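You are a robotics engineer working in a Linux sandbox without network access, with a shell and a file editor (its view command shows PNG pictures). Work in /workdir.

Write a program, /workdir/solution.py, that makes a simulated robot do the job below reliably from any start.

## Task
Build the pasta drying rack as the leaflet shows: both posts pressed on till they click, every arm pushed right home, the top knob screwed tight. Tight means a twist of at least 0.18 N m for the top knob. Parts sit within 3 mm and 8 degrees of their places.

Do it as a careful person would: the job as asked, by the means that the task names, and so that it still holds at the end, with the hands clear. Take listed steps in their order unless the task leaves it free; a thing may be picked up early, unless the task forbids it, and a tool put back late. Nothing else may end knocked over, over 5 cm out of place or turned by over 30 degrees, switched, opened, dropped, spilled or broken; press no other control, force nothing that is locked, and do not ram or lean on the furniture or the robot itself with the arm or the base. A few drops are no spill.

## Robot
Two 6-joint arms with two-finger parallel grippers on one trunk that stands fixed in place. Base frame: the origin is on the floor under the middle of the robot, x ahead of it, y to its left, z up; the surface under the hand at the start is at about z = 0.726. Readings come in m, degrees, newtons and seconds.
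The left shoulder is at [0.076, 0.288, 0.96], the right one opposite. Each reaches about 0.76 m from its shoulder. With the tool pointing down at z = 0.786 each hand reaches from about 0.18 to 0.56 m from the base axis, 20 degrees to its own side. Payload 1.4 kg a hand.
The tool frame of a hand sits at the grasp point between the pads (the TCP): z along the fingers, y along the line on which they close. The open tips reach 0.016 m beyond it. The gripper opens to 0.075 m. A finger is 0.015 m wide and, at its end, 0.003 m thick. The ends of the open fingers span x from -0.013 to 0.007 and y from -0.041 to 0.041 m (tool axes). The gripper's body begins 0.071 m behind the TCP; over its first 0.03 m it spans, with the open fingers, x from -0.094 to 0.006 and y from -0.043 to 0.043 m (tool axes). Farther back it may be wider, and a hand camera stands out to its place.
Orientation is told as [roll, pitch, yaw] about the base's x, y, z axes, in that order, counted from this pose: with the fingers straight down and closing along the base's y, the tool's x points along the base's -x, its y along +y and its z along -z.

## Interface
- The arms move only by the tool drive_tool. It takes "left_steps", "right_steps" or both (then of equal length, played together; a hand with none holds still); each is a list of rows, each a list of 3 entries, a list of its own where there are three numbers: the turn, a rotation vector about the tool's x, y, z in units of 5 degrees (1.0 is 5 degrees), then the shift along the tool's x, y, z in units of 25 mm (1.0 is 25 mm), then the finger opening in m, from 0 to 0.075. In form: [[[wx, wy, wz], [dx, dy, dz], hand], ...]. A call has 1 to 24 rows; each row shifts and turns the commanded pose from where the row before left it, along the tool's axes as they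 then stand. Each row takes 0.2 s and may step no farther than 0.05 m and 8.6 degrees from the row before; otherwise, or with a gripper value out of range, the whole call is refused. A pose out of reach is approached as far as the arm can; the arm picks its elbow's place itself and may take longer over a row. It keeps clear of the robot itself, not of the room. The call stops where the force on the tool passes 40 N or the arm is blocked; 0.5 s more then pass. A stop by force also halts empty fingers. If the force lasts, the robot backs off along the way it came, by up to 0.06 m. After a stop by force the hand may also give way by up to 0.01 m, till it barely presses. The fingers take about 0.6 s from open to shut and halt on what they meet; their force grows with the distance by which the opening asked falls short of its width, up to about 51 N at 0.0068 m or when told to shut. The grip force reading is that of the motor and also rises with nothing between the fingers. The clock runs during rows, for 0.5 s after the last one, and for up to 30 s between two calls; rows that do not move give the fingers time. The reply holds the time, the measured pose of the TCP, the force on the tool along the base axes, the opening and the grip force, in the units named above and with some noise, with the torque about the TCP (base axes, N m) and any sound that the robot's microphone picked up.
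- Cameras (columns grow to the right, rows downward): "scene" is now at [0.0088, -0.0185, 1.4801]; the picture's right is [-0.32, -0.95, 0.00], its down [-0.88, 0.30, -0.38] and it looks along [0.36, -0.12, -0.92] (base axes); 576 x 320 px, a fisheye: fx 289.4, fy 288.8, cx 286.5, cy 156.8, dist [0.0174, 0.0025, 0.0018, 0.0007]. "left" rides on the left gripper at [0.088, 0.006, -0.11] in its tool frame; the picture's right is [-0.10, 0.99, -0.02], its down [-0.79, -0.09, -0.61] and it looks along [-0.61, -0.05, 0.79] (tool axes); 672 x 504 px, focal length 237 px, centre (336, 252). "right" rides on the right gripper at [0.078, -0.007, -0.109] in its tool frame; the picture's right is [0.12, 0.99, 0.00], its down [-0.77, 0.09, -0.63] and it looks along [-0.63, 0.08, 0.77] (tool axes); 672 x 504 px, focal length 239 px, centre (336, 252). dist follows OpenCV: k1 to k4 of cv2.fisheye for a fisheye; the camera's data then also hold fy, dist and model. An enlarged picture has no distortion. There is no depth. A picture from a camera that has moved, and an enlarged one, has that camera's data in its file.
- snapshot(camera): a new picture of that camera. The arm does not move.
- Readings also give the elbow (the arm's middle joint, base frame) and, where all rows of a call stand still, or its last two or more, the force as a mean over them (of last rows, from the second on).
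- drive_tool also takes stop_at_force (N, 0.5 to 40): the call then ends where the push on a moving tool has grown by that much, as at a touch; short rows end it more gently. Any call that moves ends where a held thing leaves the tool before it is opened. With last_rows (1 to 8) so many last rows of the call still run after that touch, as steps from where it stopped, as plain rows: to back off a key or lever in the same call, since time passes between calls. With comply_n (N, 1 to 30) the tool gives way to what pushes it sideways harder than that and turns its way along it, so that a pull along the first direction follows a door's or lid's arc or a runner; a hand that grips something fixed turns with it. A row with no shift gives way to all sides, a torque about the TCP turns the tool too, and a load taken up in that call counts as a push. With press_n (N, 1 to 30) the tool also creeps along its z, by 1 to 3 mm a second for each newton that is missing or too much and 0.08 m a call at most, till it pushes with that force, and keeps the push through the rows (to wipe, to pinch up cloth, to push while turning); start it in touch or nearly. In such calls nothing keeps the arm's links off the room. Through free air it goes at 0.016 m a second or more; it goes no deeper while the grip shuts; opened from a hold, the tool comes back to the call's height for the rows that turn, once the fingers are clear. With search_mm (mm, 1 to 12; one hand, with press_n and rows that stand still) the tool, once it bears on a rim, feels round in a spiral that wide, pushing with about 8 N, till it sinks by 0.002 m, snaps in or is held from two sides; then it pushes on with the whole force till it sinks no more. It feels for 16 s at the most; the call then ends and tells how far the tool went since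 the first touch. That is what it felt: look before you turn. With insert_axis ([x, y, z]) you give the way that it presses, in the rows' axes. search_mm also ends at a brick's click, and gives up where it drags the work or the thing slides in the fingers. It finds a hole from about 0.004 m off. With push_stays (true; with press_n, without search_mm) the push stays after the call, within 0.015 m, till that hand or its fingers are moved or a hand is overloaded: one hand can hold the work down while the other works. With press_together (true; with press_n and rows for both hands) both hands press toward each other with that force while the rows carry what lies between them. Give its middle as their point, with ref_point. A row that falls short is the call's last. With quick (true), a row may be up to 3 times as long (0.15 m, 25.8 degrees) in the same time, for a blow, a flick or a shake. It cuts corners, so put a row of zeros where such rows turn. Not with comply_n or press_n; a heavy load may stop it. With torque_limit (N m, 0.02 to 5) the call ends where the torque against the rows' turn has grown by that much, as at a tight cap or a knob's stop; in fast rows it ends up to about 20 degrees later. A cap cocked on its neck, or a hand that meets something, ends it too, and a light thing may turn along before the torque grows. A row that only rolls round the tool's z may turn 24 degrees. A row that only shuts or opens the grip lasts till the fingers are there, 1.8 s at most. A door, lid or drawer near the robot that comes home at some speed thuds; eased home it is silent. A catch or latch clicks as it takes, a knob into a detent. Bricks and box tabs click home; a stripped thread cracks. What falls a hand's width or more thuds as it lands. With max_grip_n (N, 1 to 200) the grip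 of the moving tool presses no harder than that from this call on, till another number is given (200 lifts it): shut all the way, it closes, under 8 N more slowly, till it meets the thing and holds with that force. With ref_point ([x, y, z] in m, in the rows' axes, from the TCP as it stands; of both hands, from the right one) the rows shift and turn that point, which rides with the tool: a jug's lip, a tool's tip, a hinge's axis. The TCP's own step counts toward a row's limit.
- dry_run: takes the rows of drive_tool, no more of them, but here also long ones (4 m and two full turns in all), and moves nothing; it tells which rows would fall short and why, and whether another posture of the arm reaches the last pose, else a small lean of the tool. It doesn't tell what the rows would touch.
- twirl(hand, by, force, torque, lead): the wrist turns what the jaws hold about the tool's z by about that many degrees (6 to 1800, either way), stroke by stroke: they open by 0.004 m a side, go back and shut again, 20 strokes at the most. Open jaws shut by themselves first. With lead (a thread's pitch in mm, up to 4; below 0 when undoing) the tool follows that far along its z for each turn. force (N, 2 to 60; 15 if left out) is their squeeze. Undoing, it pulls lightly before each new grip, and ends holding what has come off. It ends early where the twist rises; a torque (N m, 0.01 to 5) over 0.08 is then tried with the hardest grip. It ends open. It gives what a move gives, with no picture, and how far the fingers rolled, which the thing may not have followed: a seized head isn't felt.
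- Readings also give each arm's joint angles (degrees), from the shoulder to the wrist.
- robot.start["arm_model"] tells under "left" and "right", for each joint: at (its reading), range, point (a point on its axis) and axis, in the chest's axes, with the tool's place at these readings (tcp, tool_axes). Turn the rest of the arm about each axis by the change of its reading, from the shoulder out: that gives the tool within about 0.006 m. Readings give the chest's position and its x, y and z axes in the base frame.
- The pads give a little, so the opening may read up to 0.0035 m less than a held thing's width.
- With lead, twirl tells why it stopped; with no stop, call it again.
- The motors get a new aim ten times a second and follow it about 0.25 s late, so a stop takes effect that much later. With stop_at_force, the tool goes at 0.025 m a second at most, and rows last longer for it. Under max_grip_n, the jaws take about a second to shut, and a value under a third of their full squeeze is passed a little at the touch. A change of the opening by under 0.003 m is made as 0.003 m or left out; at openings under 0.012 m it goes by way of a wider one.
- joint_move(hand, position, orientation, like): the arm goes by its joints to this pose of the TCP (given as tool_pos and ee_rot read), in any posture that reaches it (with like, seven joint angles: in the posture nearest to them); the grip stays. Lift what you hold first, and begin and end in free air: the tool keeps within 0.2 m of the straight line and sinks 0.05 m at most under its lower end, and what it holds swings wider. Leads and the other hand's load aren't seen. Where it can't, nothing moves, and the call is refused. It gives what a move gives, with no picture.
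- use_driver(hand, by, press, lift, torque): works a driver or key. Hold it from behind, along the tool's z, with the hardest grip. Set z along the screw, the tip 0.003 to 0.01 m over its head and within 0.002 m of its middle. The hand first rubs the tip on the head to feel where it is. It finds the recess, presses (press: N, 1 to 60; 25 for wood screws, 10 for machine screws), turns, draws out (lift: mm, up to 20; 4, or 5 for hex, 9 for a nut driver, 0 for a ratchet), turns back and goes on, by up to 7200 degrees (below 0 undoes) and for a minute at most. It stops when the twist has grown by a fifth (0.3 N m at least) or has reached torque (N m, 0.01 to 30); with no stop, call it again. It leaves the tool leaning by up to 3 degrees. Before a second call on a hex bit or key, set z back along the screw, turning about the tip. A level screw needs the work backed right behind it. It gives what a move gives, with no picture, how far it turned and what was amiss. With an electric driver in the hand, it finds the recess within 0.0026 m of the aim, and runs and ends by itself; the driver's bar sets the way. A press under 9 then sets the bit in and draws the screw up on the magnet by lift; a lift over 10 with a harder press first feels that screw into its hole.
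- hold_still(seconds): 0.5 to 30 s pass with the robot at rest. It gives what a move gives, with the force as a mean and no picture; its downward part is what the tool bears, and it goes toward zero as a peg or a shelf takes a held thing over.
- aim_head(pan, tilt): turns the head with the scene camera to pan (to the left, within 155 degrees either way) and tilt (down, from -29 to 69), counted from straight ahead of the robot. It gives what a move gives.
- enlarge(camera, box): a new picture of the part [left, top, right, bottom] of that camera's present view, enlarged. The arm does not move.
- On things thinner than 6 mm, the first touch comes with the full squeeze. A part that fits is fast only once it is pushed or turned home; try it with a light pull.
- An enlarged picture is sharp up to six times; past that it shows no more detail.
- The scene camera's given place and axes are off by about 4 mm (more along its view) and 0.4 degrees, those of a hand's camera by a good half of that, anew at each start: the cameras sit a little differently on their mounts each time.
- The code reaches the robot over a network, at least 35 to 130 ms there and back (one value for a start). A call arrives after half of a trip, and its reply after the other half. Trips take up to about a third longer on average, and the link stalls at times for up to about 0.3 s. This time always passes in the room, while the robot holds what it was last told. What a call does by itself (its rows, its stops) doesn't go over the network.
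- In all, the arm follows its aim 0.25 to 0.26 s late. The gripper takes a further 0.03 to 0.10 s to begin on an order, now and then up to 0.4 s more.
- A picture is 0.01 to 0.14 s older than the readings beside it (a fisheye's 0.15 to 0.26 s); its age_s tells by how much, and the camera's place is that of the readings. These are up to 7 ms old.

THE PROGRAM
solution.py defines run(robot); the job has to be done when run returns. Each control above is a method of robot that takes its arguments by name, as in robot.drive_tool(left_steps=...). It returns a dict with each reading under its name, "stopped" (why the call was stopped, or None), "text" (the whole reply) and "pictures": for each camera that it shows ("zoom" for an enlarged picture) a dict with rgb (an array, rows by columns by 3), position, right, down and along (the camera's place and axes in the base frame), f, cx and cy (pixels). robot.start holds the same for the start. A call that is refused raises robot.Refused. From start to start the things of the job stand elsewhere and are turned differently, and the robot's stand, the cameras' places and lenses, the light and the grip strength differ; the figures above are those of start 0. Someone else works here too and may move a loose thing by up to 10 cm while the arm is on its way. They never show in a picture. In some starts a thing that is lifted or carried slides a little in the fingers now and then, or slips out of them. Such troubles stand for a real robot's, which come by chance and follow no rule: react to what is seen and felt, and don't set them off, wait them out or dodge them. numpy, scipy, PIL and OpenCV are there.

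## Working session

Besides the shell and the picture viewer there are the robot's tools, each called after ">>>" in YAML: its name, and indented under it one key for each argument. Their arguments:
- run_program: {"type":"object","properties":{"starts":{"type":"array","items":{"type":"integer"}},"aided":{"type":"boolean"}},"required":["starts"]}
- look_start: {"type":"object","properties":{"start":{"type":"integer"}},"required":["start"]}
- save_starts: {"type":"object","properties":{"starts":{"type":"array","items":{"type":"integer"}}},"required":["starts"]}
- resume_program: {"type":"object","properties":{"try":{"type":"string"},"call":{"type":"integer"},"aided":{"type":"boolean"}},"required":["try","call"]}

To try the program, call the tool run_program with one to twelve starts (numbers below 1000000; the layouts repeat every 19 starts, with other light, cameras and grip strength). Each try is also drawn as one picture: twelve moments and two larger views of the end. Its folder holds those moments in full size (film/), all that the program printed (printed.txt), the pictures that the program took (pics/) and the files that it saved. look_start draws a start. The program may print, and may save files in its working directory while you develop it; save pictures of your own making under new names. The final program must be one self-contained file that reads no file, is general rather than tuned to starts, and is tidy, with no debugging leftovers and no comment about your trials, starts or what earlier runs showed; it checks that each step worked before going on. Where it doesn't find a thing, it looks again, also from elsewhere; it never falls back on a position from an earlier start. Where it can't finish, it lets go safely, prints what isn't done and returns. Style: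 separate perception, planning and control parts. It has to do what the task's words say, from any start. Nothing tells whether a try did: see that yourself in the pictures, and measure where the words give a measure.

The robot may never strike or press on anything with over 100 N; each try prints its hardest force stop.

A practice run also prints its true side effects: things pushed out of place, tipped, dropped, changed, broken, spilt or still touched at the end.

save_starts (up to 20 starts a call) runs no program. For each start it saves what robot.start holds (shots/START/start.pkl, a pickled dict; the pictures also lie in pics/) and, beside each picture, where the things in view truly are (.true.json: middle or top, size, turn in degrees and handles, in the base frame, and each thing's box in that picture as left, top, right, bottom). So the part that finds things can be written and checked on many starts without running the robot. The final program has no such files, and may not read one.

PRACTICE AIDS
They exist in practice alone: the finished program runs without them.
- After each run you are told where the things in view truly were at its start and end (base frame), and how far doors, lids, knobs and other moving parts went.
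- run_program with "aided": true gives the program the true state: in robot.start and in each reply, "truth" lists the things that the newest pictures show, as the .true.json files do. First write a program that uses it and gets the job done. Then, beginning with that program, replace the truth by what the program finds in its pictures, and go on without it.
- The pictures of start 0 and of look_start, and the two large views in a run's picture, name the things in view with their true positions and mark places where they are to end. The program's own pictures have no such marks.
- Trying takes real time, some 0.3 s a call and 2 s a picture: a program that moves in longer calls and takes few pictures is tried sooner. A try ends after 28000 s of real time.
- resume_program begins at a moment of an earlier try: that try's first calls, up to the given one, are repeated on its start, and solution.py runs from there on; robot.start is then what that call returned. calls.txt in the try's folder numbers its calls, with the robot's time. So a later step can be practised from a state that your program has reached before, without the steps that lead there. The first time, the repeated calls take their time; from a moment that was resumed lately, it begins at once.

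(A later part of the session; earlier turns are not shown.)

```bash
cd /workdir && cat src/i_skills.py
```

```text
# ======================================================================================
# Control: handling single parts
# ======================================================================================


class Skills:
    """Steps that move and look in turn. Each raises Trouble if it didn't work."""

    HOME, STROKE, TWIST, IDLE_TWIST = 2.2 * MM, 90 * DEG, 0.26, 0.1

    def __init__(self, world, eyes, planner, control):
        self.world, self.eyes, self.planner, self.control = world, eyes, planner, control
        self.latest, self.twist = [], 0.0

    def move(self, hand, T):
        hand.tool.local = np.eye(4)
        self.control.travel(hand, hand.solve(T))

    def resting(self, hand):
        return norm(difference(hand.tool.world, self.planner.rest_pose(hand))[:3]) < 0.03

    def rest(self, *hands):
        for hand in hands:
            if not self.resting(hand):
                self.move(hand, self.planner.rest_pose(hand))

    def take(self, *holds):
        """Closes the fingers on loose parts, or on parts of the rack."""
        busy, self.latest = [hold.hand for hold in holds], list(holds)
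        self.rest(*(hand for hand in self.world.hands if hand not in busy and not hand.held))
        for hold in holds:
            log("hold", hold.part.kind, hold.hand.name, "%.1f" % hold.cost, mm(hold.grasp)[2], "tilt %.0f" % (np.arctan2(-hold.grasp[2, 0], hold.grasp[2, 2]) / DEG % 360), "%.0f" % (hold.opening / MM), hold.part.middle)
            hold.part.world, hold.hand.opening = hold.origin, hold.opening
            self.move(hold.hand, hover(hold.part, hold.origin @ hold.grasp))
        if holds[0].part.parent:
            self.check(busy)
        goals = {}
        for hold in holds:
            part = hold.part
            if part.parent is None and not self.eyes.locate(hold.hand, part):
                raise Trouble(f"the {part.kind} isn't where it was")
            goals[hold.hand] = part.world @ (np.eye(4) if part.kind == "hub" else respun(part.world, hold.origin)) @ hold.grasp
        self.control.glide(goals)
        self.control.settle(goals, units((1.5, 1, 1.5), 2))
        self.control.grip({hand: 0 for hand in goals})
        log("take", part.kind, *[(mm(inv(T) @ hand.tool.world), hand.width) for hand, T in goals.items()])
        missed = [hold for hold in holds if not self.grips(hold.hand, hold.part)]
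        if missed:
            self.latest = missed
            raise Trouble(f"the fingers missed the {part.kind}")

    def grips(self, hand, part):
        """Whether the fingers stand as they do on this part. The pads give more on a wide, round one."""
        width = CARRYING[part.kind].width * self.world.kit.mm
        return 0.85 * width - 2 * MM < hand.width < width + 2 * MM

    def let_go(self, *hands):
        self.control.grip({hand: min(Hand.OPEN, hand.width + 16 * MM) for hand in hands})
        for hand in hands:
            hand.held = hand.mate = None
        self.control.glide({hand: self.planner.retreat(hand) for hand in hands})

    def pick(self, *holds):
        if holds:
            self.take(*holds)
            for hold in holds:
                hold.hand.carry(hold.part)
            self.control.glide({hold.hand: shift(HOVER * Z) @ hold.hand.tool.world for hold in holds})
        for hold in holds:
            self.inspect(hold.hand)

    def inspect(self, hand, anew=False):
        if not self.grips(hand, hand.held) or not self.eyes.in_hand(hand, anew):
            raise Trouble(f"the {hand.held.kind} has slipped")

    def put_down(self, hand, goal):
        part = hand.held
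        tool_at = lambda height: shift(height * Z) @ goal @ inv(part.local)
        unload = {hand: np.r_[-9.81 * Kit.MASS[part.kind] * Z, 0 * Z]}
        self.move(hand, tool_at(HOVER))
        if hand.width < 4 * MM:
            raise Trouble(f"the {part.kind} has slipped")
        self.eyes.in_hand(hand)
        self.control.glide({hand: tool_at(5 * MM)})
        self.control.settle({hand: tool_at(3 * MM)}, tries=3)
        self.control.press({hand: tool_at(-3 * MM)}, unload)
        self.control.press({hand: hand.tool.world}, unload)
        part.attach(None)
        part.world = goal
        self.let_go(hand)

    def relay(self, hold):
        """Lays a loose part elsewhere."""
        self.pick(hold)
        self.put_down(hold.hand, hold.goal)
        if not self.eyes.locate(hold.hand, hold.part, 3):
            raise Trouble(f"the {hold.part.kind} isn't where it was put")

    def check(self, hands, across=2):
        if not self.eyes.rack(hands, across):
            raise Trouble("the rack isn't as it was")

    def look(self, mate, across=2, steady=False):
        if not self.grips(mate.hand, mate.part):
            raise Trouble(f"the {mate.part.kind} has slipped")
        if not self.eyes.mating(mate, across, steady):
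            mate.hand.tool.local = np.eye(4)
            self.inspect(mate.hand, True)
            if not self.eyes.mating(mate, 6):
                raise Trouble(f"the {mate.part.kind} and its seat aren't both seen")

    def align(self, mate):
        """Brings a held part onto the axis of its seat, just short of touching."""
        self.control.glide({mate.hand: mate.tool_at(mate.entry + 6 * MM)})
        for gap_mm in (3, 2, 2, 2):
            self.control.settle({mate.hand: mate.tool_at(mate.entry + gap_mm * MM)}, units((0.6, 0.6, 1.2), 2))
            self.look(mate)
            if norm(mate.offset[:2]) < 0.8 * MM and norm(mate.offset[3:]) < 2.5 * DEG:
                break

    def lean(self, mates, force, ahead, spin=0, twist=0):
        goals = {mate.hand: mate.tool_at(max(mate.height - ahead, min(mate.height, -3 * MM)), spin) for mate in mates}
        return self.control.press(goals, {mate.hand: -np.kron((force, twist), mate.home[:3, 2]) for mate in mates})

    def present(self, hand, under, errand):
        """Brings the held part before a seat on the part under it. Returns the two as a mate."""
        goal = self.planner.best_goal(hand, errand)
        if goal is None:
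            raise Trouble(f"the {hand.held.kind} can't be brought to its seat as it is held")
        mate = Mate(hand, under, errand.seats[[T is goal for T in errand.goals].index(True)])
        self.move(hand, mate.tool_at(mate.entry + STAND_OFF))
        self.inspect(hand)
        return mate

    def feel_in(self, mate, depth, force, wiggle):
        """Lets an aligned part touch its seat, and works it in by so much with a light push and a twist to and fro."""
        for _ in range(3):
            if mate.depth < 2 * MM:
                step = self.control.correction(mate.hand, mate.tool_at(mate.height - 2.5 * MM), units((0.6, 0.6, 0.8), 2))[-1]
                self.control.tap({mate.hand: step}, False)
                log("creep", (mate.offset / units(1, 1)).round(1))
        for _ in range(2):
            for share, spin in ((0, 0), (0.5, wiggle), (1, -wiggle)):
                if mate.depth < max(depth + 1.5 * MM, 4.5 * MM):
                    self.lean([mate], share * force, 3 * MM, spin)
            self.lean([mate], 0, 0, mate.offset[5])
            self.look(mate, 3, True)
            if mate.depth > depth:
                return True
        return False

    def stuck(self, mate):
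        """Draws a held part just clear of its seat. Tells whether it stays in all the same."""
        if mate.depth < -3 * MM:
            return False
        self.control.glide({mate.hand: mate.drawn_back(6 * MM)})
        if not self.eyes.mating(mate, 6) or mate.depth < 1.9 * MM:
            return False
        self.control.relax(mate.hand)
        return True

    def enter(self, mate):
        """Starts a part into its seat. After a miss it draws back for a fresh look and twists farther; then it aims aside."""
        hand, hand.mate = mate.hand, mate
        depth_mm, force, *wiggles = {"arm": (2.8, 1.5, 0, 0), "knob": (1.9, 3, 25, 25)}.get(mate.part.kind, (5, 4, 2, 26))
        for misses, aside_mm in enumerate((0, 0, 1.3, -1.3, 2.4, -2.4)):
            self.look(mate)
            mate.aside = aside_mm * MM * mate.blind_way
            self.align(mate)
            if self.feel_in(mate, depth_mm * MM, force, wiggles[misses % 2] * DEG) or self.stuck(mate):
                mate.aside, mate.borne = np.zeros(3), mate.part.kind != "arm"
                return
            self.control.glide({hand: mate.drawn_back(STAND_OFF)})
            self.inspect(hand)
        raise Trouble(f"the {mate.part.kind} doesn't go in")

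    def push(self, mate, most):
        """Pushes a part along its axis, harder whenever it hardly moves, till it clicks. Returns the force that it came to."""
        force, borne = 2, 0
        with contextlib.suppress(Trouble):
            for _ in range(40):
                before, ahead = mate.height, 4 * MM if force < 8 else 2 * MM
                if force > most or mate.part.clicked or before < -12 * MM or not self.lean([mate], force, ahead):
                    break
                force, borne = force + 4 * (before - mate.height < 1.5 * MM), force
            for share in (0.5, 0):
                self.lean([mate], share * borne, 0)
        return borne

    def work_in(self, mates, hard=False, rounds=10):
        """Pushes two opposite arms toward each other and twists them to and fro. Tells whether they stopped under a firm push.

        Where the hands seem to go on beyond home, the fingers are sliding along the arms.
        """
        force, rise, most, slide = (16, 3, 22, 5 * MM) if hard else (12, 1, 16, 1 * MM)
        left, stalled = [np.inf, np.inf], False
        for mate in mates:
            mate.borne = True
        try:
            for share in (0.3, 0.65):
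                self.lean(mates, share * force, 2 * MM)
            while not stalled and len(left) < 2 + rounds and force > 5 and np.ptp([mate.height for mate in mates]) < 15 * MM:
                if all(self.lean(mates, force, 2 * MM, spin * DEG) for spin in (10, -10)):
                    left.append(sum(mate.height for mate in mates))
                    force, stalled = min(force + rise, most), left[-3] - left[-1] < 2 * MM or left[-2] < -slide
                else:
                    force = most = force - 2
            for share in (0.8, 0.4, 0):
                self.lean(mates, share * force, 0)
        except Trouble:
            self.control.relax(*(mate.hand for mate in mates))
        return stalled and force >= 10

    def deepen_holds(self, mates):
        """Where only the finger tips hold a started arm, pushes the pair in till the holes bear it, and grips deeper."""
        shallow = [mate for mate in mates if mate.overreach < 4.5 * MM]
        if shallow:
            self.work_in(mates, rounds=1)
        for mate in shallow:
            self.look(mate, 4)
            if mate.depth > 6 * MM:
                hand, stays = mate.hand, mate.part.world
                goal = {hand: shift((9 * MM - mate.overreach) * mate.inward) @ hand.tool.world}
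                self.control.grip({hand: hand.width + 10 * MM})
                self.control.glide(goal)
                self.control.settle(goal, tries=3)
                self.control.grip({hand: 0})
                mate.part.world = stays
                self.inspect(hand)
                log("deepened", "%.1f" % (mate.overreach / MM))

    def wind_back(self, mate):
        """Opens the fingers round the knob and swings them back for a new stroke. Returns how far the rack has turned."""
        hand, knob, foot = mate.hand, mate.part, self.world.foot
        facing = lambda T: inv(mate.under.world) @ frame(T[:3, 2], T[:3, 3] - hand.kinematics.base, T[:3, 3])
        height, before = mate.height, foot.world
        self.control.grip({hand: hand.width + 14 * MM})
        mate.seat, knob.local = facing(mate.home), inv(self.planner.screwing_grasp())
        self.control.glide({hand: mate.tool_at(height, self.STROKE / 2)}, 0.6)
        knob.parent, knob.seat, knob.local = mate.under, mate.seat, mate.seat @ shift(height * Z)
        self.check([hand], 3)
        mate.seat = facing(mate.home)
        return difference(foot.world, before)[5]

    def regrip(self, mate, spin):
        hand, knob = mate.hand, mate.part
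        knob.world = mate.home @ shift(mate.height * Z) @ turn(2, spin)
        goal = {hand: knob.world @ self.planner.screwing_grasp()}
        if spin != self.STROKE / 2:
            self.control.glide(goal)
        self.control.settle(goal, units((1.5, 1, 1.5), 2), 3)
        self.control.grip({hand: 0})
        knob.attach(hand.tool)
        if not self.grips(hand, knob):
            raise Trouble("the fingers missed the knob")

    def stroke(self, mate, spot):
        """Turns the knob by one stroke, drawing the rack back toward its spot if it has crept. Returns the twist that it took."""
        crept = (self.world.foot.middle - spot) * (1, 1, 0)
        mate.aside = -crept * 8 * MM / max(norm(crept), 16 * MM)
        self.lean([mate], 6, 0.5 * MM, -self.STROKE / 2)
        twist = mate.hand.torque[2]
        self.lean([mate], 0, 0, mate.offset[5])
        mate.aside = np.zeros(3)
        return twist

    def screw(self, mate):
        """Runs the knob down till it sinks no more or the rack turns along, then tightens it. Tells whether it is tight."""
        idle, heights, forces, spot = [], [np.inf] * 5, [16, 16, 18, 18, 20, 20], self.world.foot.middle
        while forces and len(idle) < 45:
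            turned = self.wind_back(mate)
            heights.append(mate.height)
            if idle and (abs(turned) > 6 * DEG or heights[-6] - heights[-1] < 0.3 * MM):
                self.regrip(mate, 30 * DEG)
                if self.tighten(mate, forces.pop(0), np.median(idle + [self.IDLE_TWIST] * 3)):
                    return True
            else:
                self.regrip(mate, self.STROKE / 2)
                idle.append(self.stroke(mate, spot))
        return False

    def tighten(self, mate, force, idle):
        """Bears down so that the rack can't turn, and turns the knob on until the twist has grown enough over the idle one.

        The joints' friction shows in that reading too, so it is believed only after a good way.
        """
        twists, tight = [], False
        for share in (0.3, 0.65, 1):
            self.lean([mate], share * force, 0, mate.offset[5])
        for spin in range(26, -40, -4):
            if not tight and self.lean([mate], force, 0, spin * DEG, 0.8 * self.TWIST):
                twists.append(mate.hand.torque[2] - idle)
                self.twist = np.mean(twists[-3:])
                tight = len(twists) >= 7 and self.twist >= self.TWIST
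        log("tighten", force, idle, np.round(twists, 2))
        for share in (1, 0.65, 0.3, 0):
            self.lean([mate], share * force, 0, mate.offset[5])
        return tight

    def release(self, *mates):
        for mate in mates:
            part, height = mate.part, np.clip(mate.height, 0, mate.entry)
            part.parent, part.seat, part.local = mate.under, mate.seat, mate.seat @ shift(height * Z)
        self.let_go(*(mate.hand for mate in mates))

    def gauge(self, *mates):
        """Lets go of parts in their seats, measures how deep they sit, and takes the hands away."""
        hands = [mate.hand for mate in mates]
        self.release(*mates)
        self.check(hands, 4)
        self.rest(*hands)
        if not all(mate.part.gauged and mate.part.offset[2] < self.HOME for mate in mates):
            self.check([])

    def seize(self, *holds):
        """Takes hold of parts that are in their seats. Returns them as mates."""
        self.take(*holds)
        for hold in holds:
            part, under = hold.part, hold.part.parent
            seat = part.seat @ respun(part.seat, part.local)
            hold.hand.carry(part)
            hold.hand.mate = Mate(hold.hand, under, seat, True)
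        return [hold.hand.mate for hold in holds]

    def regrasp(self, parts):
        """Takes hold of each of these parts in its seat, with one of the hands given for it."""
        holds = [self.planner.choose(part, Errand(hands, [part.world]), PRESSING[part.kind]) for part, hands in parts.items()]
        if None in holds:
            raise Trouble("a part of the rack can't be reached")
        return self.seize(*holds) if holds else []

    def swing(self, hold):
        """Turns and slides the whole rack by one of its parts."""
        hand, part, foot = hold.hand, hold.part, self.world.foot
        mate, = self.seize(hold)
        start, pivot = part.world, foot.world @ shift((part.middle - foot.middle) * Z)
        self.control.glide({hand: hold.goal @ inv(part.local)}, 0.4)
        self.control.settle({hand: hold.goal @ inv(part.local)}, units(3, 2), 3)
        self.control.relax(hand)
        went = difference(part.world @ inv(start) @ pivot, pivot)
        foot.world = shift(*went[:2], 0) @ foot.world @ turn(2, went[5])
        part.world = mate.home
        self.release(mate)
        self.check([hand], 5)
        self.rest(hand)

    def free(self, hand, keep):
        """Draws a hand back after a trouble. A part in its seat stays there; any other is laid down unless it is kept."""
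        part, mate = hand.held, hand.mate
        if mate and (mate.borne or hand.width < 4 * MM or self.stuck(mate)):
            self.release(mate)
        elif part is None or hand.width < 4 * MM:
            self.world.forget(part)
            self.let_go(hand)
        else:
            if mate:
                self.control.glide({hand: mate.drawn_back(STAND_OFF)}, 0.1)
                hand.mate = None
            if not keep:
                self.put_down(hand, self.planner.way_back(hand))
```

```bash
cd /workdir && cat src/j_job.py
```

```text
# ======================================================================================
# The job
# ======================================================================================


class Job:
    """The leaflet's steps. Each does only what is still undone, so after any trouble the build is simply begun again."""

    def __init__(self, robot):
        self.world = World(robot.start)
        self.link = Link(robot, self.world)
        self.planner = Planner(self.world)
        self.eyes = Eyes(self.link, self.world)
        self.control = Controller(self.link, self.world, self.planner)
        self.skills = Skills(self.world, self.eyes, self.planner, self.control)
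        self.site = None

    def prepare(self):
        """Finds the work, and the errors of the arms and the cameras."""
        world = self.world
        for hand in world.hands:
            self.control.jump(hand, hand.solve(self.planner.rest_pose(hand, 0)))
        self.eyes.aim(0)
        self.eyes.find_board(self.eyes.tiles())
        for hand in world.hands:
            self.control.jump(hand, hand.solve(self.planner.rest_pose(hand)))
        for pan in (0, 15, -15):
            self.eyes.aim(pan)
            tiles = self.eyes.first_survey()
            if tiles:
                break
        else:
            raise Trouble("the board and the foot aren't seen")
        sights = {hand: [] for hand in world.hands}
        for hand in world.hands:
            for joints in self.planner.lookouts(hand, 6):
                self.control.travel(hand, joints)
                view = self.eyes.sight(hand, 30)
                sights[hand] += [view] * (view is not None)
                hand.rezero()
            self.skills.rest(hand)
        self.eyes.calibrate(tiles, sights)
        log("calibrated", [len(v) for v in sights.values()], "scale %.4f" % (world.kit.mm / MM), *[(h.zero / DEG).round(1) for h in world.hands], self.eyes.missing())
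        self.search()
        self.site = self.planner.site()

    def provide(self, kind, errand, spoken_for=()):
        """A hold by which a loose part of this kind can be brought to a goal. If need be, one is first laid elsewhere."""
        world, sides = self.world, [hand.side for hand in errand.hands]
        for detours in range(5):
            parts = [part for part in world.loose(kind) if part not in spoken_for]
            parts.sort(key=lambda part: norm(part.middle - self.site[:3, 3]))
            parts = [part for part in parts if np.sign(place(inv(self.site), part.middle)[1]) in sides] or parts
            hold = self.planner.direct(parts, errand)
            cost = hold.cost if hold else np.inf
            detour = self.planner.detour(parts, errand, cost + 2) if cost > Planner.AWKWARD and detours < 4 else None
            if detour is None:
                break
            self.skills.relay(detour)
        if hold is None:
            for part in () if any(map(self.uncover, parts)) else parts:
                world.doubt(part)
            raise Trouble(f"no {kind} could be taken where it lay")
        return hold

    def lay_aside(self, part):
        """Lays a loose part away from the rack. Tells whether there was a way."""
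        hold = self.planner.choose(part, self.planner.aside(part, part.world, self.world.hands), MOVING[part.kind])
        if hold:
            self.skills.relay(hold)
        return hold is not None

    def uncover(self, part):
        """Gets a loose part out from under the rack's arms. Tells whether there was a way."""
        for _ in range(3):
            hold = self.planner.move_off(part)
            if hold is None:
                break
            self.skills.swing(hold)
            if self.lay_aside(part):
                return True
        return False

    def place_foot(self):
        world = self.world
        if world.foot is None:
            raise Trouble("the foot isn't seen")
        if len(world.rack) == 1 and norm(world.foot.world[:2, 3] - self.site[:2, 3]) > 20 * MM:
            errand = Errand(world.hands, [self.site @ turn(2, yaw * DEG) for yaw in range(30, 360, 60)], HOVER * Z)
            self.skills.relay(self.provide("foot", errand))

    def clear_site(self):
        """Lays aside the parts that would be out of reach under the rack's arms."""
        world = self.world
        for part in world.loose("knob") + world.loose("short post") + world.loose("hub"):
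            if norm((part.middle - world.foot.middle)[:2]) < 0.175:
                self.lay_aside(part)

    def stack(self, kind, under):
        """Sets a post, a hub or the knob on the part under it, and brings it home."""
        world, skills = self.world, self.skills
        if not world.on(under, kind):
            errand = Errand.onto(under, kind, world.kit.seats(kind, under.kind), world.hands)
            hold = self.provide(kind, errand)
            skills.pick(hold)
            mate = skills.present(hold.hand, under, errand)
            skills.enter(mate)
            self.seat(mate, False)
        part, = world.on(under, kind)
        if not part.home:
            self.seat(*skills.regrasp({part: world.hands}), True)
        if not part.home:
            raise Trouble(f"the {kind} doesn't go home")
        return part

    def seat(self, mate, again):
        """A knob has to be tight, and a post has to click, unless it stays right down under a second hard push."""
        part, skills = mate.part, self.skills
        if part.kind == "knob":
            sure, force = skills.screw(mate), 0
        else:
            force = skills.push(mate, 8 if part.kind == "hub" else 34)
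            sure = part.clicked or part.kind == "hub"
        skills.gauge(mate)
        part.home = part.offset[2] < skills.HOME if sure else again and force >= 30 and part.offset[2] < skills.HOME / 2
        save(self, part.kind[:4] + str(len(self.world.rack)))

    def face(self, hub, hole):
        """Turns the rack on its site until this hole faces the left hand."""
        for _ in range(5):
            angle = wrap(heading(self.site[:3, 1]) - heading(hub.world[:3, 0]) - hole * np.pi / 3)
            slide = (self.site - hub.world)[:3, 3] * (1, 1, 0)
            log("face", angle / DEG, slide / MM)
            if abs(angle) < 6 * DEG and norm(slide) < 25 * MM:
                return
            slide *= min(1, 30 * MM / norm(slide))
            goals = [shift(slide) @ hub.world @ turn(2, np.clip(angle, -most * DEG, most * DEG)) for most in (70, 35)]
            hold = self.planner.choose(hub, Errand(self.world.hands, goals, costs=(0, 5)), PRESSING["hub"])
            if hold is None:
                return
            self.skills.swing(hold)

    def fetch_arms(self, hub, errands):
        """Has each of these hands bring an arm before its hole. They pick them up at once where there is room."""
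        holds = {}
        for hand, errand in errands.items():
            if not hand.held:
                holds[hand] = self.provide("arm", errand, [hold.part for hold in holds.values()])
        if len(holds) == 2 and sum(hand.side * hold.part.middle[1] for hand, hold in holds.items()) > 0.22:
            self.skills.pick(*holds.values())
        for hand in holds:
            if not hand.held:
                self.skills.rest(self.world.other(hand))
                self.skills.pick(holds[hand])
        return [self.skills.present(hand, hub, errand) for hand, errand in errands.items()]

    def pair(self, hub, first):
        """Pushes arms into two opposite holes at once, so that each hand bears the push of the other."""
        world, skills = self.world, self.skills
        self.face(hub, first)
        errands, started = {}, {}
        for hand, hole in zip(world.hands, (first, (first + 3) % 6)):
            if world.arm_in(hub, hole):
                started[world.arm_in(hub, hole)] = [hand]
            else:
                seats = [world.kit.seats("arm", "hub")[hole] @ turn(2, spin * DEG) for spin in (0, -10, 10)]
                errands[hand] = Errand.onto(hub, "arm", seats, [hand])
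        mates = self.fetch_arms(hub, errands)
        for mate in mates:
            skills.enter(mate)
        mates += skills.regrasp(started)
        skills.deepen_holds(mates)
        stalled = skills.work_in(mates, hard=not errands)
        skills.gauge(*mates)
        for mate in mates:
            mate.part.home = stalled and mate.part.offset[2] < skills.HOME
        log("pair", stalled, *[(mate.part.offset / units(1, 1)).round(1) for mate in mates])
        save(self, "pair%d" % len(world.rack))

    def fill(self, hub):
        """Gives a hub its six arms."""
        world = self.world
        for _ in range(7):
            arms = [world.arm_in(hub, hole) for hole in range(6)]
            holes = [hole for hole in range(6) if not all(arm and arm.home for arm in arms[hole % 3::3])]
            if not holes:
                return
            if len(world.rack) == 3:
                self.clear_site()
            self.pair(hub, min(holes, key=lambda k: angle_between((hub.world @ world.kit.mouth(k))[:3, 2], self.site[:3, 1])))
        raise Trouble("an arm doesn't go home")

    def build(self):
        self.place_foot()
        post = self.stack("long post", self.world.foot)
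        self.fill(self.stack("hub", post))
        stub = self.stack("short post", post)
        self.fill(self.stack("hub", stub))
        self.stack("knob", stub)

    def search(self):
        """Looks for parts that are missing: with the head turned, and then from the hands."""
        world, eyes = self.world, self.eyes
        if eyes.missing():
            for pan in (30, -30):
                eyes.aim(pan)
                eyes.complete(Survey(world, eyes.tiles()))
            eyes.aim(0)
        for hand in world.hands:
            for joints in self.planner.lookouts(hand, 4) if eyes.missing() and not hand.held else ():
                self.control.travel(hand, joints)
                view = eyes.sight(hand)
                if view:
                    eyes.complete(Survey(world, view[:1]))
            self.skills.rest(hand)

    def withdraw(self, keep=False):
        """Lets go and takes the hands out of the way; one that is stuck tries again after the other. Tells whether that worked.

        With keep, a hand may hold on to a drying arm.
        """
        busy = [hand for hand in self.world.hands if hand.held or not self.skills.resting(hand)]
        for hand in busy * 3:
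                if hand in busy:
                    self.control.relax(*busy)
                    self.skills.free(hand, keep and hand.held is not None and hand.held.kind == "arm")
                    self.skills.rest(hand)
                    busy.remove(hand)
        return not busy

    def recover(self, keep):
        """Gets the hands clear and finds out how things stand."""
        self.planner.failed += self.skills.latest
        self.skills.latest = []
        self.eyes.find_rack(self.eyes.tiles())
        if not self.withdraw(keep):
            raise Trouble("a hand can't be got clear")
        self.eyes.resurvey()
        self.search()
        log("recovered", self.eyes.missing())

    def undone(self):
        counts = {kind: count - sum(p.kind == kind and p.home for p in self.world.parts) for kind, count in Kit.COUNT.items()}
        return ", ".join(f"{count} x {kind}" for kind, count in counts.items() if count and kind != "foot")

    def report(self):
        """What was found on the finished rack, or else what is still to do."""
        if self.undone():
            return f"Not done, still to be fitted: {self.undone()}."
        seated = [part for part in self.world.rack if part.parent]
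        clicks = sum(part.clicked for part in seated if part.kind.endswith("post"))
        proud = max(part.offset[2] for part in seated)
        return (f"The rack is built: {clicks} posts clicked, the knob took {self.skills.twist:.2f} N m, "
                f"and no part stands over {proud / MM:.1f} mm proud of its seat.")

    def work(self):
        """Builds the rack, taking stock after each trouble. Gives up when troubles go on without any headway."""
        setbacks, before = 0, None
        while setbacks < 7:
            try:
                if self.site is None:
                    self.prepare()
                elif setbacks:
                    self.recover(setbacks == 1)
                self.build()
                return
            except Exception as trouble:
                print(f"Setback: {trouble}.")
                log("Trouble:", trouble if isinstance(trouble, Trouble) else __import__("traceback").format_exc())
                save(self, "trouble%d" % DEV["n"])
                setbacks, before = 1 + setbacks * (self.undone() == before), self.undone()


def run(robot):
    job = Job(robot)
    job.work()
    job.withdraw()
    print(job.report())
```

```bash
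cd /workdir && cat dev/steps.py | tail -220; echo ------; cat dev/x15.py; echo -----; cat dev/t.py; cat dev/mk
```

```text
def st(h):
    say(h.name[0],'p',(h.tool.world[:3,3]/MM).round(1),'F',h.force,'w %.1f'%(h.width/MM),'q',(h.joints/DEG).round())
def sup(fit,*groups): return ' '.join('/'.join('%.2f(%d)'%fit.support(g,p) for p in fit.pictures) for g in groups)
def radii(job):
    r=job.link.robot.snapshot(camera='scene');t=r.get('truth') or []
    t=t['things'] if isinstance(t,dict) else t
    up=[x for x in t if x['centre'][2]>0.86]
    hubs=[np.array(x['centre']) for x in up if 'hub' in x['name']]
    if hubs: log('truth',hubs[0],*['%.1f/%.0f'%(1e3*norm((x['centre']-hubs[0])[:2]),1e3*(x['centre'][2]-hubs[0][2])) for x in up if 'arm' in x['name']])
Mate.aside=np.zeros(3)
def upgrade(job):
    job.world.__dict__.setdefault("mirages",[])
    w=job.world
    for h in w.hands: h.__dict__.setdefault('flex',np.zeros(6));h.__dict__.setdefault('mate',None);h.tool.shape=Hand(h.name,job.link.start).tool.shape;h.fingers[0].shape=finger_shape(1);h.fingers[1].shape=finger_shape(-1)
    w.kit.resize(w.kit.mm/MM)
    for p in w.parts:
        p.__dict__.setdefault('clicked',False)
        if not hasattr(p,'home'):
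            p.seat,p.home=None,False
            if isinstance(p.parent,Part): p.seat=min(w.kit.seats(p.kind,p.parent.kind),key=lambda S:norm(gap(inv(S)@p.local)));p.home=True
    if not hasattr(job,'skills'): job.skills=Skills(w,job.eyes,job.planner,job.control);job.site=None
    job.planner.__dict__.setdefault('failed',[]);job.skills.__dict__.setdefault('latest',[])
def retry(job,f,n=4):
    for k in range(n):
        try:
            if k: job.recover(k==1)
            return f()
        except Trouble as t: say('trouble:',t)
    raise SystemExit
Mate.borne=True
def doubt(self, a, b, point):
    """The largest standard deviation of a point of body a as seen from body b."""
    J = np.zeros((3, 6 * len(self.free)))
    for i, node in enumerate(self.free):
        T, sign = node.world, (node in a.chain()) - (b is not None and node in b.chain())
        J[:, 6 * i:6 * i + 6] = sign * np.c_[T[:3, :3], np.cross(T[:3, :3].T, point - T[:3, 3]).T]
    return np.sqrt(np.linalg.eigvalsh(J @ np.linalg.solve(self.information, J.T))[-1])
Fit.doubt=doubt
Skills.twist=0
_lean=Skills.lean
def _logged_lean(s,mates,force,*a,**k):
    done=_lean(s,mates,force,*a,**k);r=s.control.link.reply
    log("lean", force, done, *[(m.offset / units(1, 1)).round(1) for m in mates], *[np.array(r.get(m.hand.name + "_mean force", r[m.hand.name + "_force"])) for m in mates]);return done
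Skills.lean=_logged_lean
def arms_truth(job,tag=''):
    r=job.link.robot.snapshot(camera='scene');t=r.get('truth') or []
    t=t['things'] if isinstance(t,dict) else t
    up=[x for x in t if x['centre'][2]>0.86]
    for h in [x for x in up if 'hub' in x['name']]:
        out=[]
        for x in up:
            d=(np.array(x['centre'])-h['centre'])*1e3
            if 'arm' in x['name'] and abs(d[2]-6)<20:
                k=np.round((np.degrees(heading(d))-h['yaw'])/60);w=np.radians(h['yaw']+60*k)
                out.append('@%d r%.1f y%.1f z%.0f a%d t%d e%.0f'%(np.degrees(heading(d)),d[0]*np.cos(w)+d[1]*np.sin(w),-d[0]*np.sin(w)+d[1]*np.cos(w),d[2],(x['yaw']-h['yaw']+30)%60-30,x['tilt'],1e3*(x['foot_top_z'][1]-x['foot_top_z'][0])))
        log('TRUTH',tag,h['centre'],h['tilt'],' | '.join(out))
def arms_seen(job,tag=''):
    log('SEEN',tag,' | '.join('@%d '%(heading(p.world[:3,2])/DEG)+'%.1f %.1f %.1f'%tuple(((place(inv(p.seat)@p.local,p.shape.centre)-p.shape.centre)/MM)[[1,0,2]]) for p in job.world.rack if p.kind=='arm'))
def pull(job,mates):
    s=job.skills;h0=[m.height for m in mates]
    for f in (0,1,2,3,4,5,6,8,10,12,14,16,18,20,23,26):
        ok=s.control.press({m.hand:m.tool_at(m.height+1*MM) for m in mates},{m.hand:np.r_[f*m.home[:3,2]*(1,1,0)-0.3*Z,0,0,0] for m in mates})
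        r=job.link.reply
        log('PULL',f,ok,*[(m.offset/units(1,1)).round(1) for m in mates],*[np.array(r.get(m.hand.name+"_mean force",r[m.hand.name+"_force"])) for m in mates])
        arms_truth(job,f)
        if sum(m.height for m in mates)-sum(h0)>9*MM or not ok: break
    s.control.relax(*(m.hand for m in mates))
def facing(job):
    w=job.world;hub=max([p for p in w.rack if p.kind=='hub'],key=lambda p:p.middle[2])
    return hub,{max(w.on(hub,'arm'),key=lambda p:h.side*p.middle[1]):[h] for h in w.hands}
def twist_test(job,mates,tag):
    for sp in (6,-6,0):
        job.skills.lean(mates,0,0,sp*DEG);arms_truth(job,'%s twist %d'%(tag,sp))
def tug(job,mates,tag,fs=(1,2,3,3)):
    s=job.skills;h0=np.array([m.height for m in mates])
    for f in fs:
        s.control.press({m.hand:m.tool_at(m.height+1*MM,m.offset[5]) for m in mates},{m.hand:np.r_[f*m.home[:3,2]*(1,1,0)-0.3*Z,0,0,0] for m in mates})
        r=job.link.reply;went=np.array([m.height for m in mates])-h0
        log('TUG',tag,f,(went/MM).round(1),*[np.array(r.get(m.hand.name+"_mean force",r[m.hand.name+"_force"])) for m in mates])
        if went.sum()>6*MM: break
    arms_truth(job,'tugged')
    s.control.relax(*(m.hand for m in mates))
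    return went.sum()<=6*MM
def r_true(job):
    r=job.link.robot.snapshot(camera='scene');t=r.get('truth') or []
    t=t['things'] if isinstance(t,dict) else t
    up=[x for x in t if x['centre'][2]>0.86]
    h=max([x for x in up if 'hub' in x['name']],key=lambda x:x['centre'][2])
    arms=[x for x in up if 'arm' in x['name'] and abs(x['centre'][2]-h['centre'][2]-0.006)<0.02]
    two=[max(arms,key=lambda x:sd*x['centre'][1]) for sd in (1,-1)]
    rs=[1e3*norm((np.array(x['centre'])-h['centre'])[:2]) for x in two]
    log('R',np.round(rs,1),'roll',[x['tilt'] for x in two],'z',[x['centre'][2] for x in two],h['centre'],h['tilt'])
    return rs
def ramp(job,mates,top=28):
    s=job.skills
    for F in range(2,top+1,2):
        if not s.lean(mates,F,1*MM): F-=2;break
        r_true(job)
    for share in (0.7,0.35,0): s.lean(mates,share*F,0)
def twisting(job,mates):
    s=job.skills
    for a in (3,6,10):
        for sp in (a,-a,0):
            s.lean(mates,0,0,sp*DEG);log('torque',*[m.hand.torque.round(2) for m in mates]);r_true(job)
        if not tug(job,mates,'twist%d'%a): return
def watch(job):
    l=Skills.lean
    def f(s,mates,*a,**k):
        d=l(s,mates,*a,**k)
        if len(mates)==2: log('tq',*[m.hand.torque.round(2) for m in mates],*[m.hand.width for m in mates]);r_true(job)
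        return d
    Skills.lean=f
def next_pair(job):
    world=job.world;hub=max([p for p in world.rack if p.kind=='hub'],key=lambda p:p.middle[2])
    holes=[k for k in range(6) if not world.arm_in(hub,k)]
    first=min(holes, key=lambda k: angle_between((hub.world @ world.kit.mouth(k))[:3, 2], job.site[:3, 1]))
    job.face(hub,first)
    errands={h:Errand.onto(hub,"arm",[world.kit.seats("arm", "hub")[hole] @ turn(2, spin * DEG) for spin in (0, -10, 10)],[h]) for h,hole in zip(world.hands,(first,(first+3)%6))}
    mates=job.fetch_arms(hub,errands);r_true(job)
    for m in mates: job.skills.enter(m);r_true(job)
    return mates
def lean2(job,mates,force,ahead,spins):
    goals={m.hand:m.tool_at(m.height-ahead,sp*DEG) for m,sp in zip(mates,spins)}
    ok=job.control.press(goals,{m.hand:-np.kron((force,0),m.home[:3,2]) for m in mates});r=job.link.reply
    log('lean2',force,spins,ok,*[(m.offset/units(1,1)).round(1) for m in mates],*[np.array(r.get(m.hand.name+"_mean force",r[m.hand.name+"_force"])) for m in mates],*[m.hand.torque[1] for m in mates])
    return r_true(job)
def pull_force(job,mates,spins,fs=(0,1.5,3,4.5,6,8,10,12,14,16)):
    s=job.skills;r0=np.array(r_true(job))
    for f in fs:
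        s.control.press({m.hand:m.tool_at(m.height+1*MM,sp*DEG) for m,sp in zip(mates,spins)},{m.hand:np.r_[f*m.home[:3,2]*(1,1,0)-0.3*Z,0,0,0] for m in mates})
        r=job.link.reply
        log('PULL',spins,f,*[np.array(r.get(m.hand.name+"_mean force",r[m.hand.name+"_force"])) for m in mates],*['%.1f'%(m.height/MM) for m in mates])
        if (np.array(r_true(job))-r0).max()>1.8: break
    lean2(job,mates,0,0,spins)
def load_fit(ck,k,n):
    import glob
    job=load(ck)
    with open(glob.glob('/workdir/runs/'+ck.split('/')[0]+'/'+k+'*.pkl')[-1],'rb') as f: fit,world=_U(f).load()
    for o in (job,job.link,job.planner,job.eyes,job.control,job.skills): o.world=world
    DEV['n']=n;upgrade(job)
    return job
def wiggle(job,mates,force,amp,strokes=6,per=3):
    c=job.control;paths={};springs={}
    for m in mates:
        hand=m.hand;h=max(m.height-2*MM,min(m.height,-3*MM));load=-np.kron((force,0),m.home[:3,2])
        marks=[m.offset[5]]+[amp*DEG*(-1)**k for k in range(strokes)]+[0]
        spins=np.concatenate([np.linspace(a,b,per+1)[1:] for a,b in zip(marks,marks[1:])])
        line=np.r_[hand.joints[None],hand.solve(np.array([m.tool_at(h,s) for s in spins]))];paths[hand]=[]
        for before,joints in zip(line,line[1:]):
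            point=(hand.pose_at(joints)@hand.point)[:3,3]
            spring=springs[hand]=hand.kinematics.jacobian(joints,point).T@load/c.STIFFNESS
            windup=c.lead(hand,joints,np.clip((joints-before)/(0.25*DEG),-0.8,0.8),spring)
            paths[hand].append(joints+windup+c.FLEX*spring-hand.flex)
    for hand in paths: hand.flex=c.FLEX*springs[hand];paths[hand]+=paths[hand][-1:]*2
    c.play(paths);r=job.link.reply
    log('wiggle',force,amp,*[(m.offset/units(1,1)).round(1) for m in mates],*[np.array(r.get(m.hand.name+"_mean force",r[m.hand.name+"_force"])) for m in mates])
    return r_true(job)
def upright(job,mates):
    for m in mates: m.seat=min(job.world.kit.seats('arm','hub'),key=lambda S:norm(gap(inv(S)@m.seat)))
------
def run(robot):
    Proxy(robot)
    job=load_fit('054_start258/pair5','k0327',327) if robot.start.get('time_s',0)<650 else load('065_start258/entered')
    w=job.world;s=job.skills
    mates=[h.mate for h in w.hands]
    upright(job,mates)
    for f in (3.6,7.8,11): s.lean(mates,f,2*MM)
    r_true(job)
    for f in (12,13,14,15,16,16,16,16): wiggle(job,mates,f,3.5)
    for f in (12,6,0): s.lean(mates,f,0)
    r_true(job)
-----
def run(robot):
    job=DEV['job']=Job(Proxy(robot));_p=Job.prepare
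    Job.prepare=lambda s:(_p(s),save(s,'cal'))
    job.work();job.withdraw();save(job,'end');say('undone:',job.undone())
#!/bin/sh
cd /workdir; cat src/[a-z]_*.py dev/base.py dev/harness.py dev/steps.py ${1:-dev/t.py} > solution.py; python -m py_compile solution.py
```

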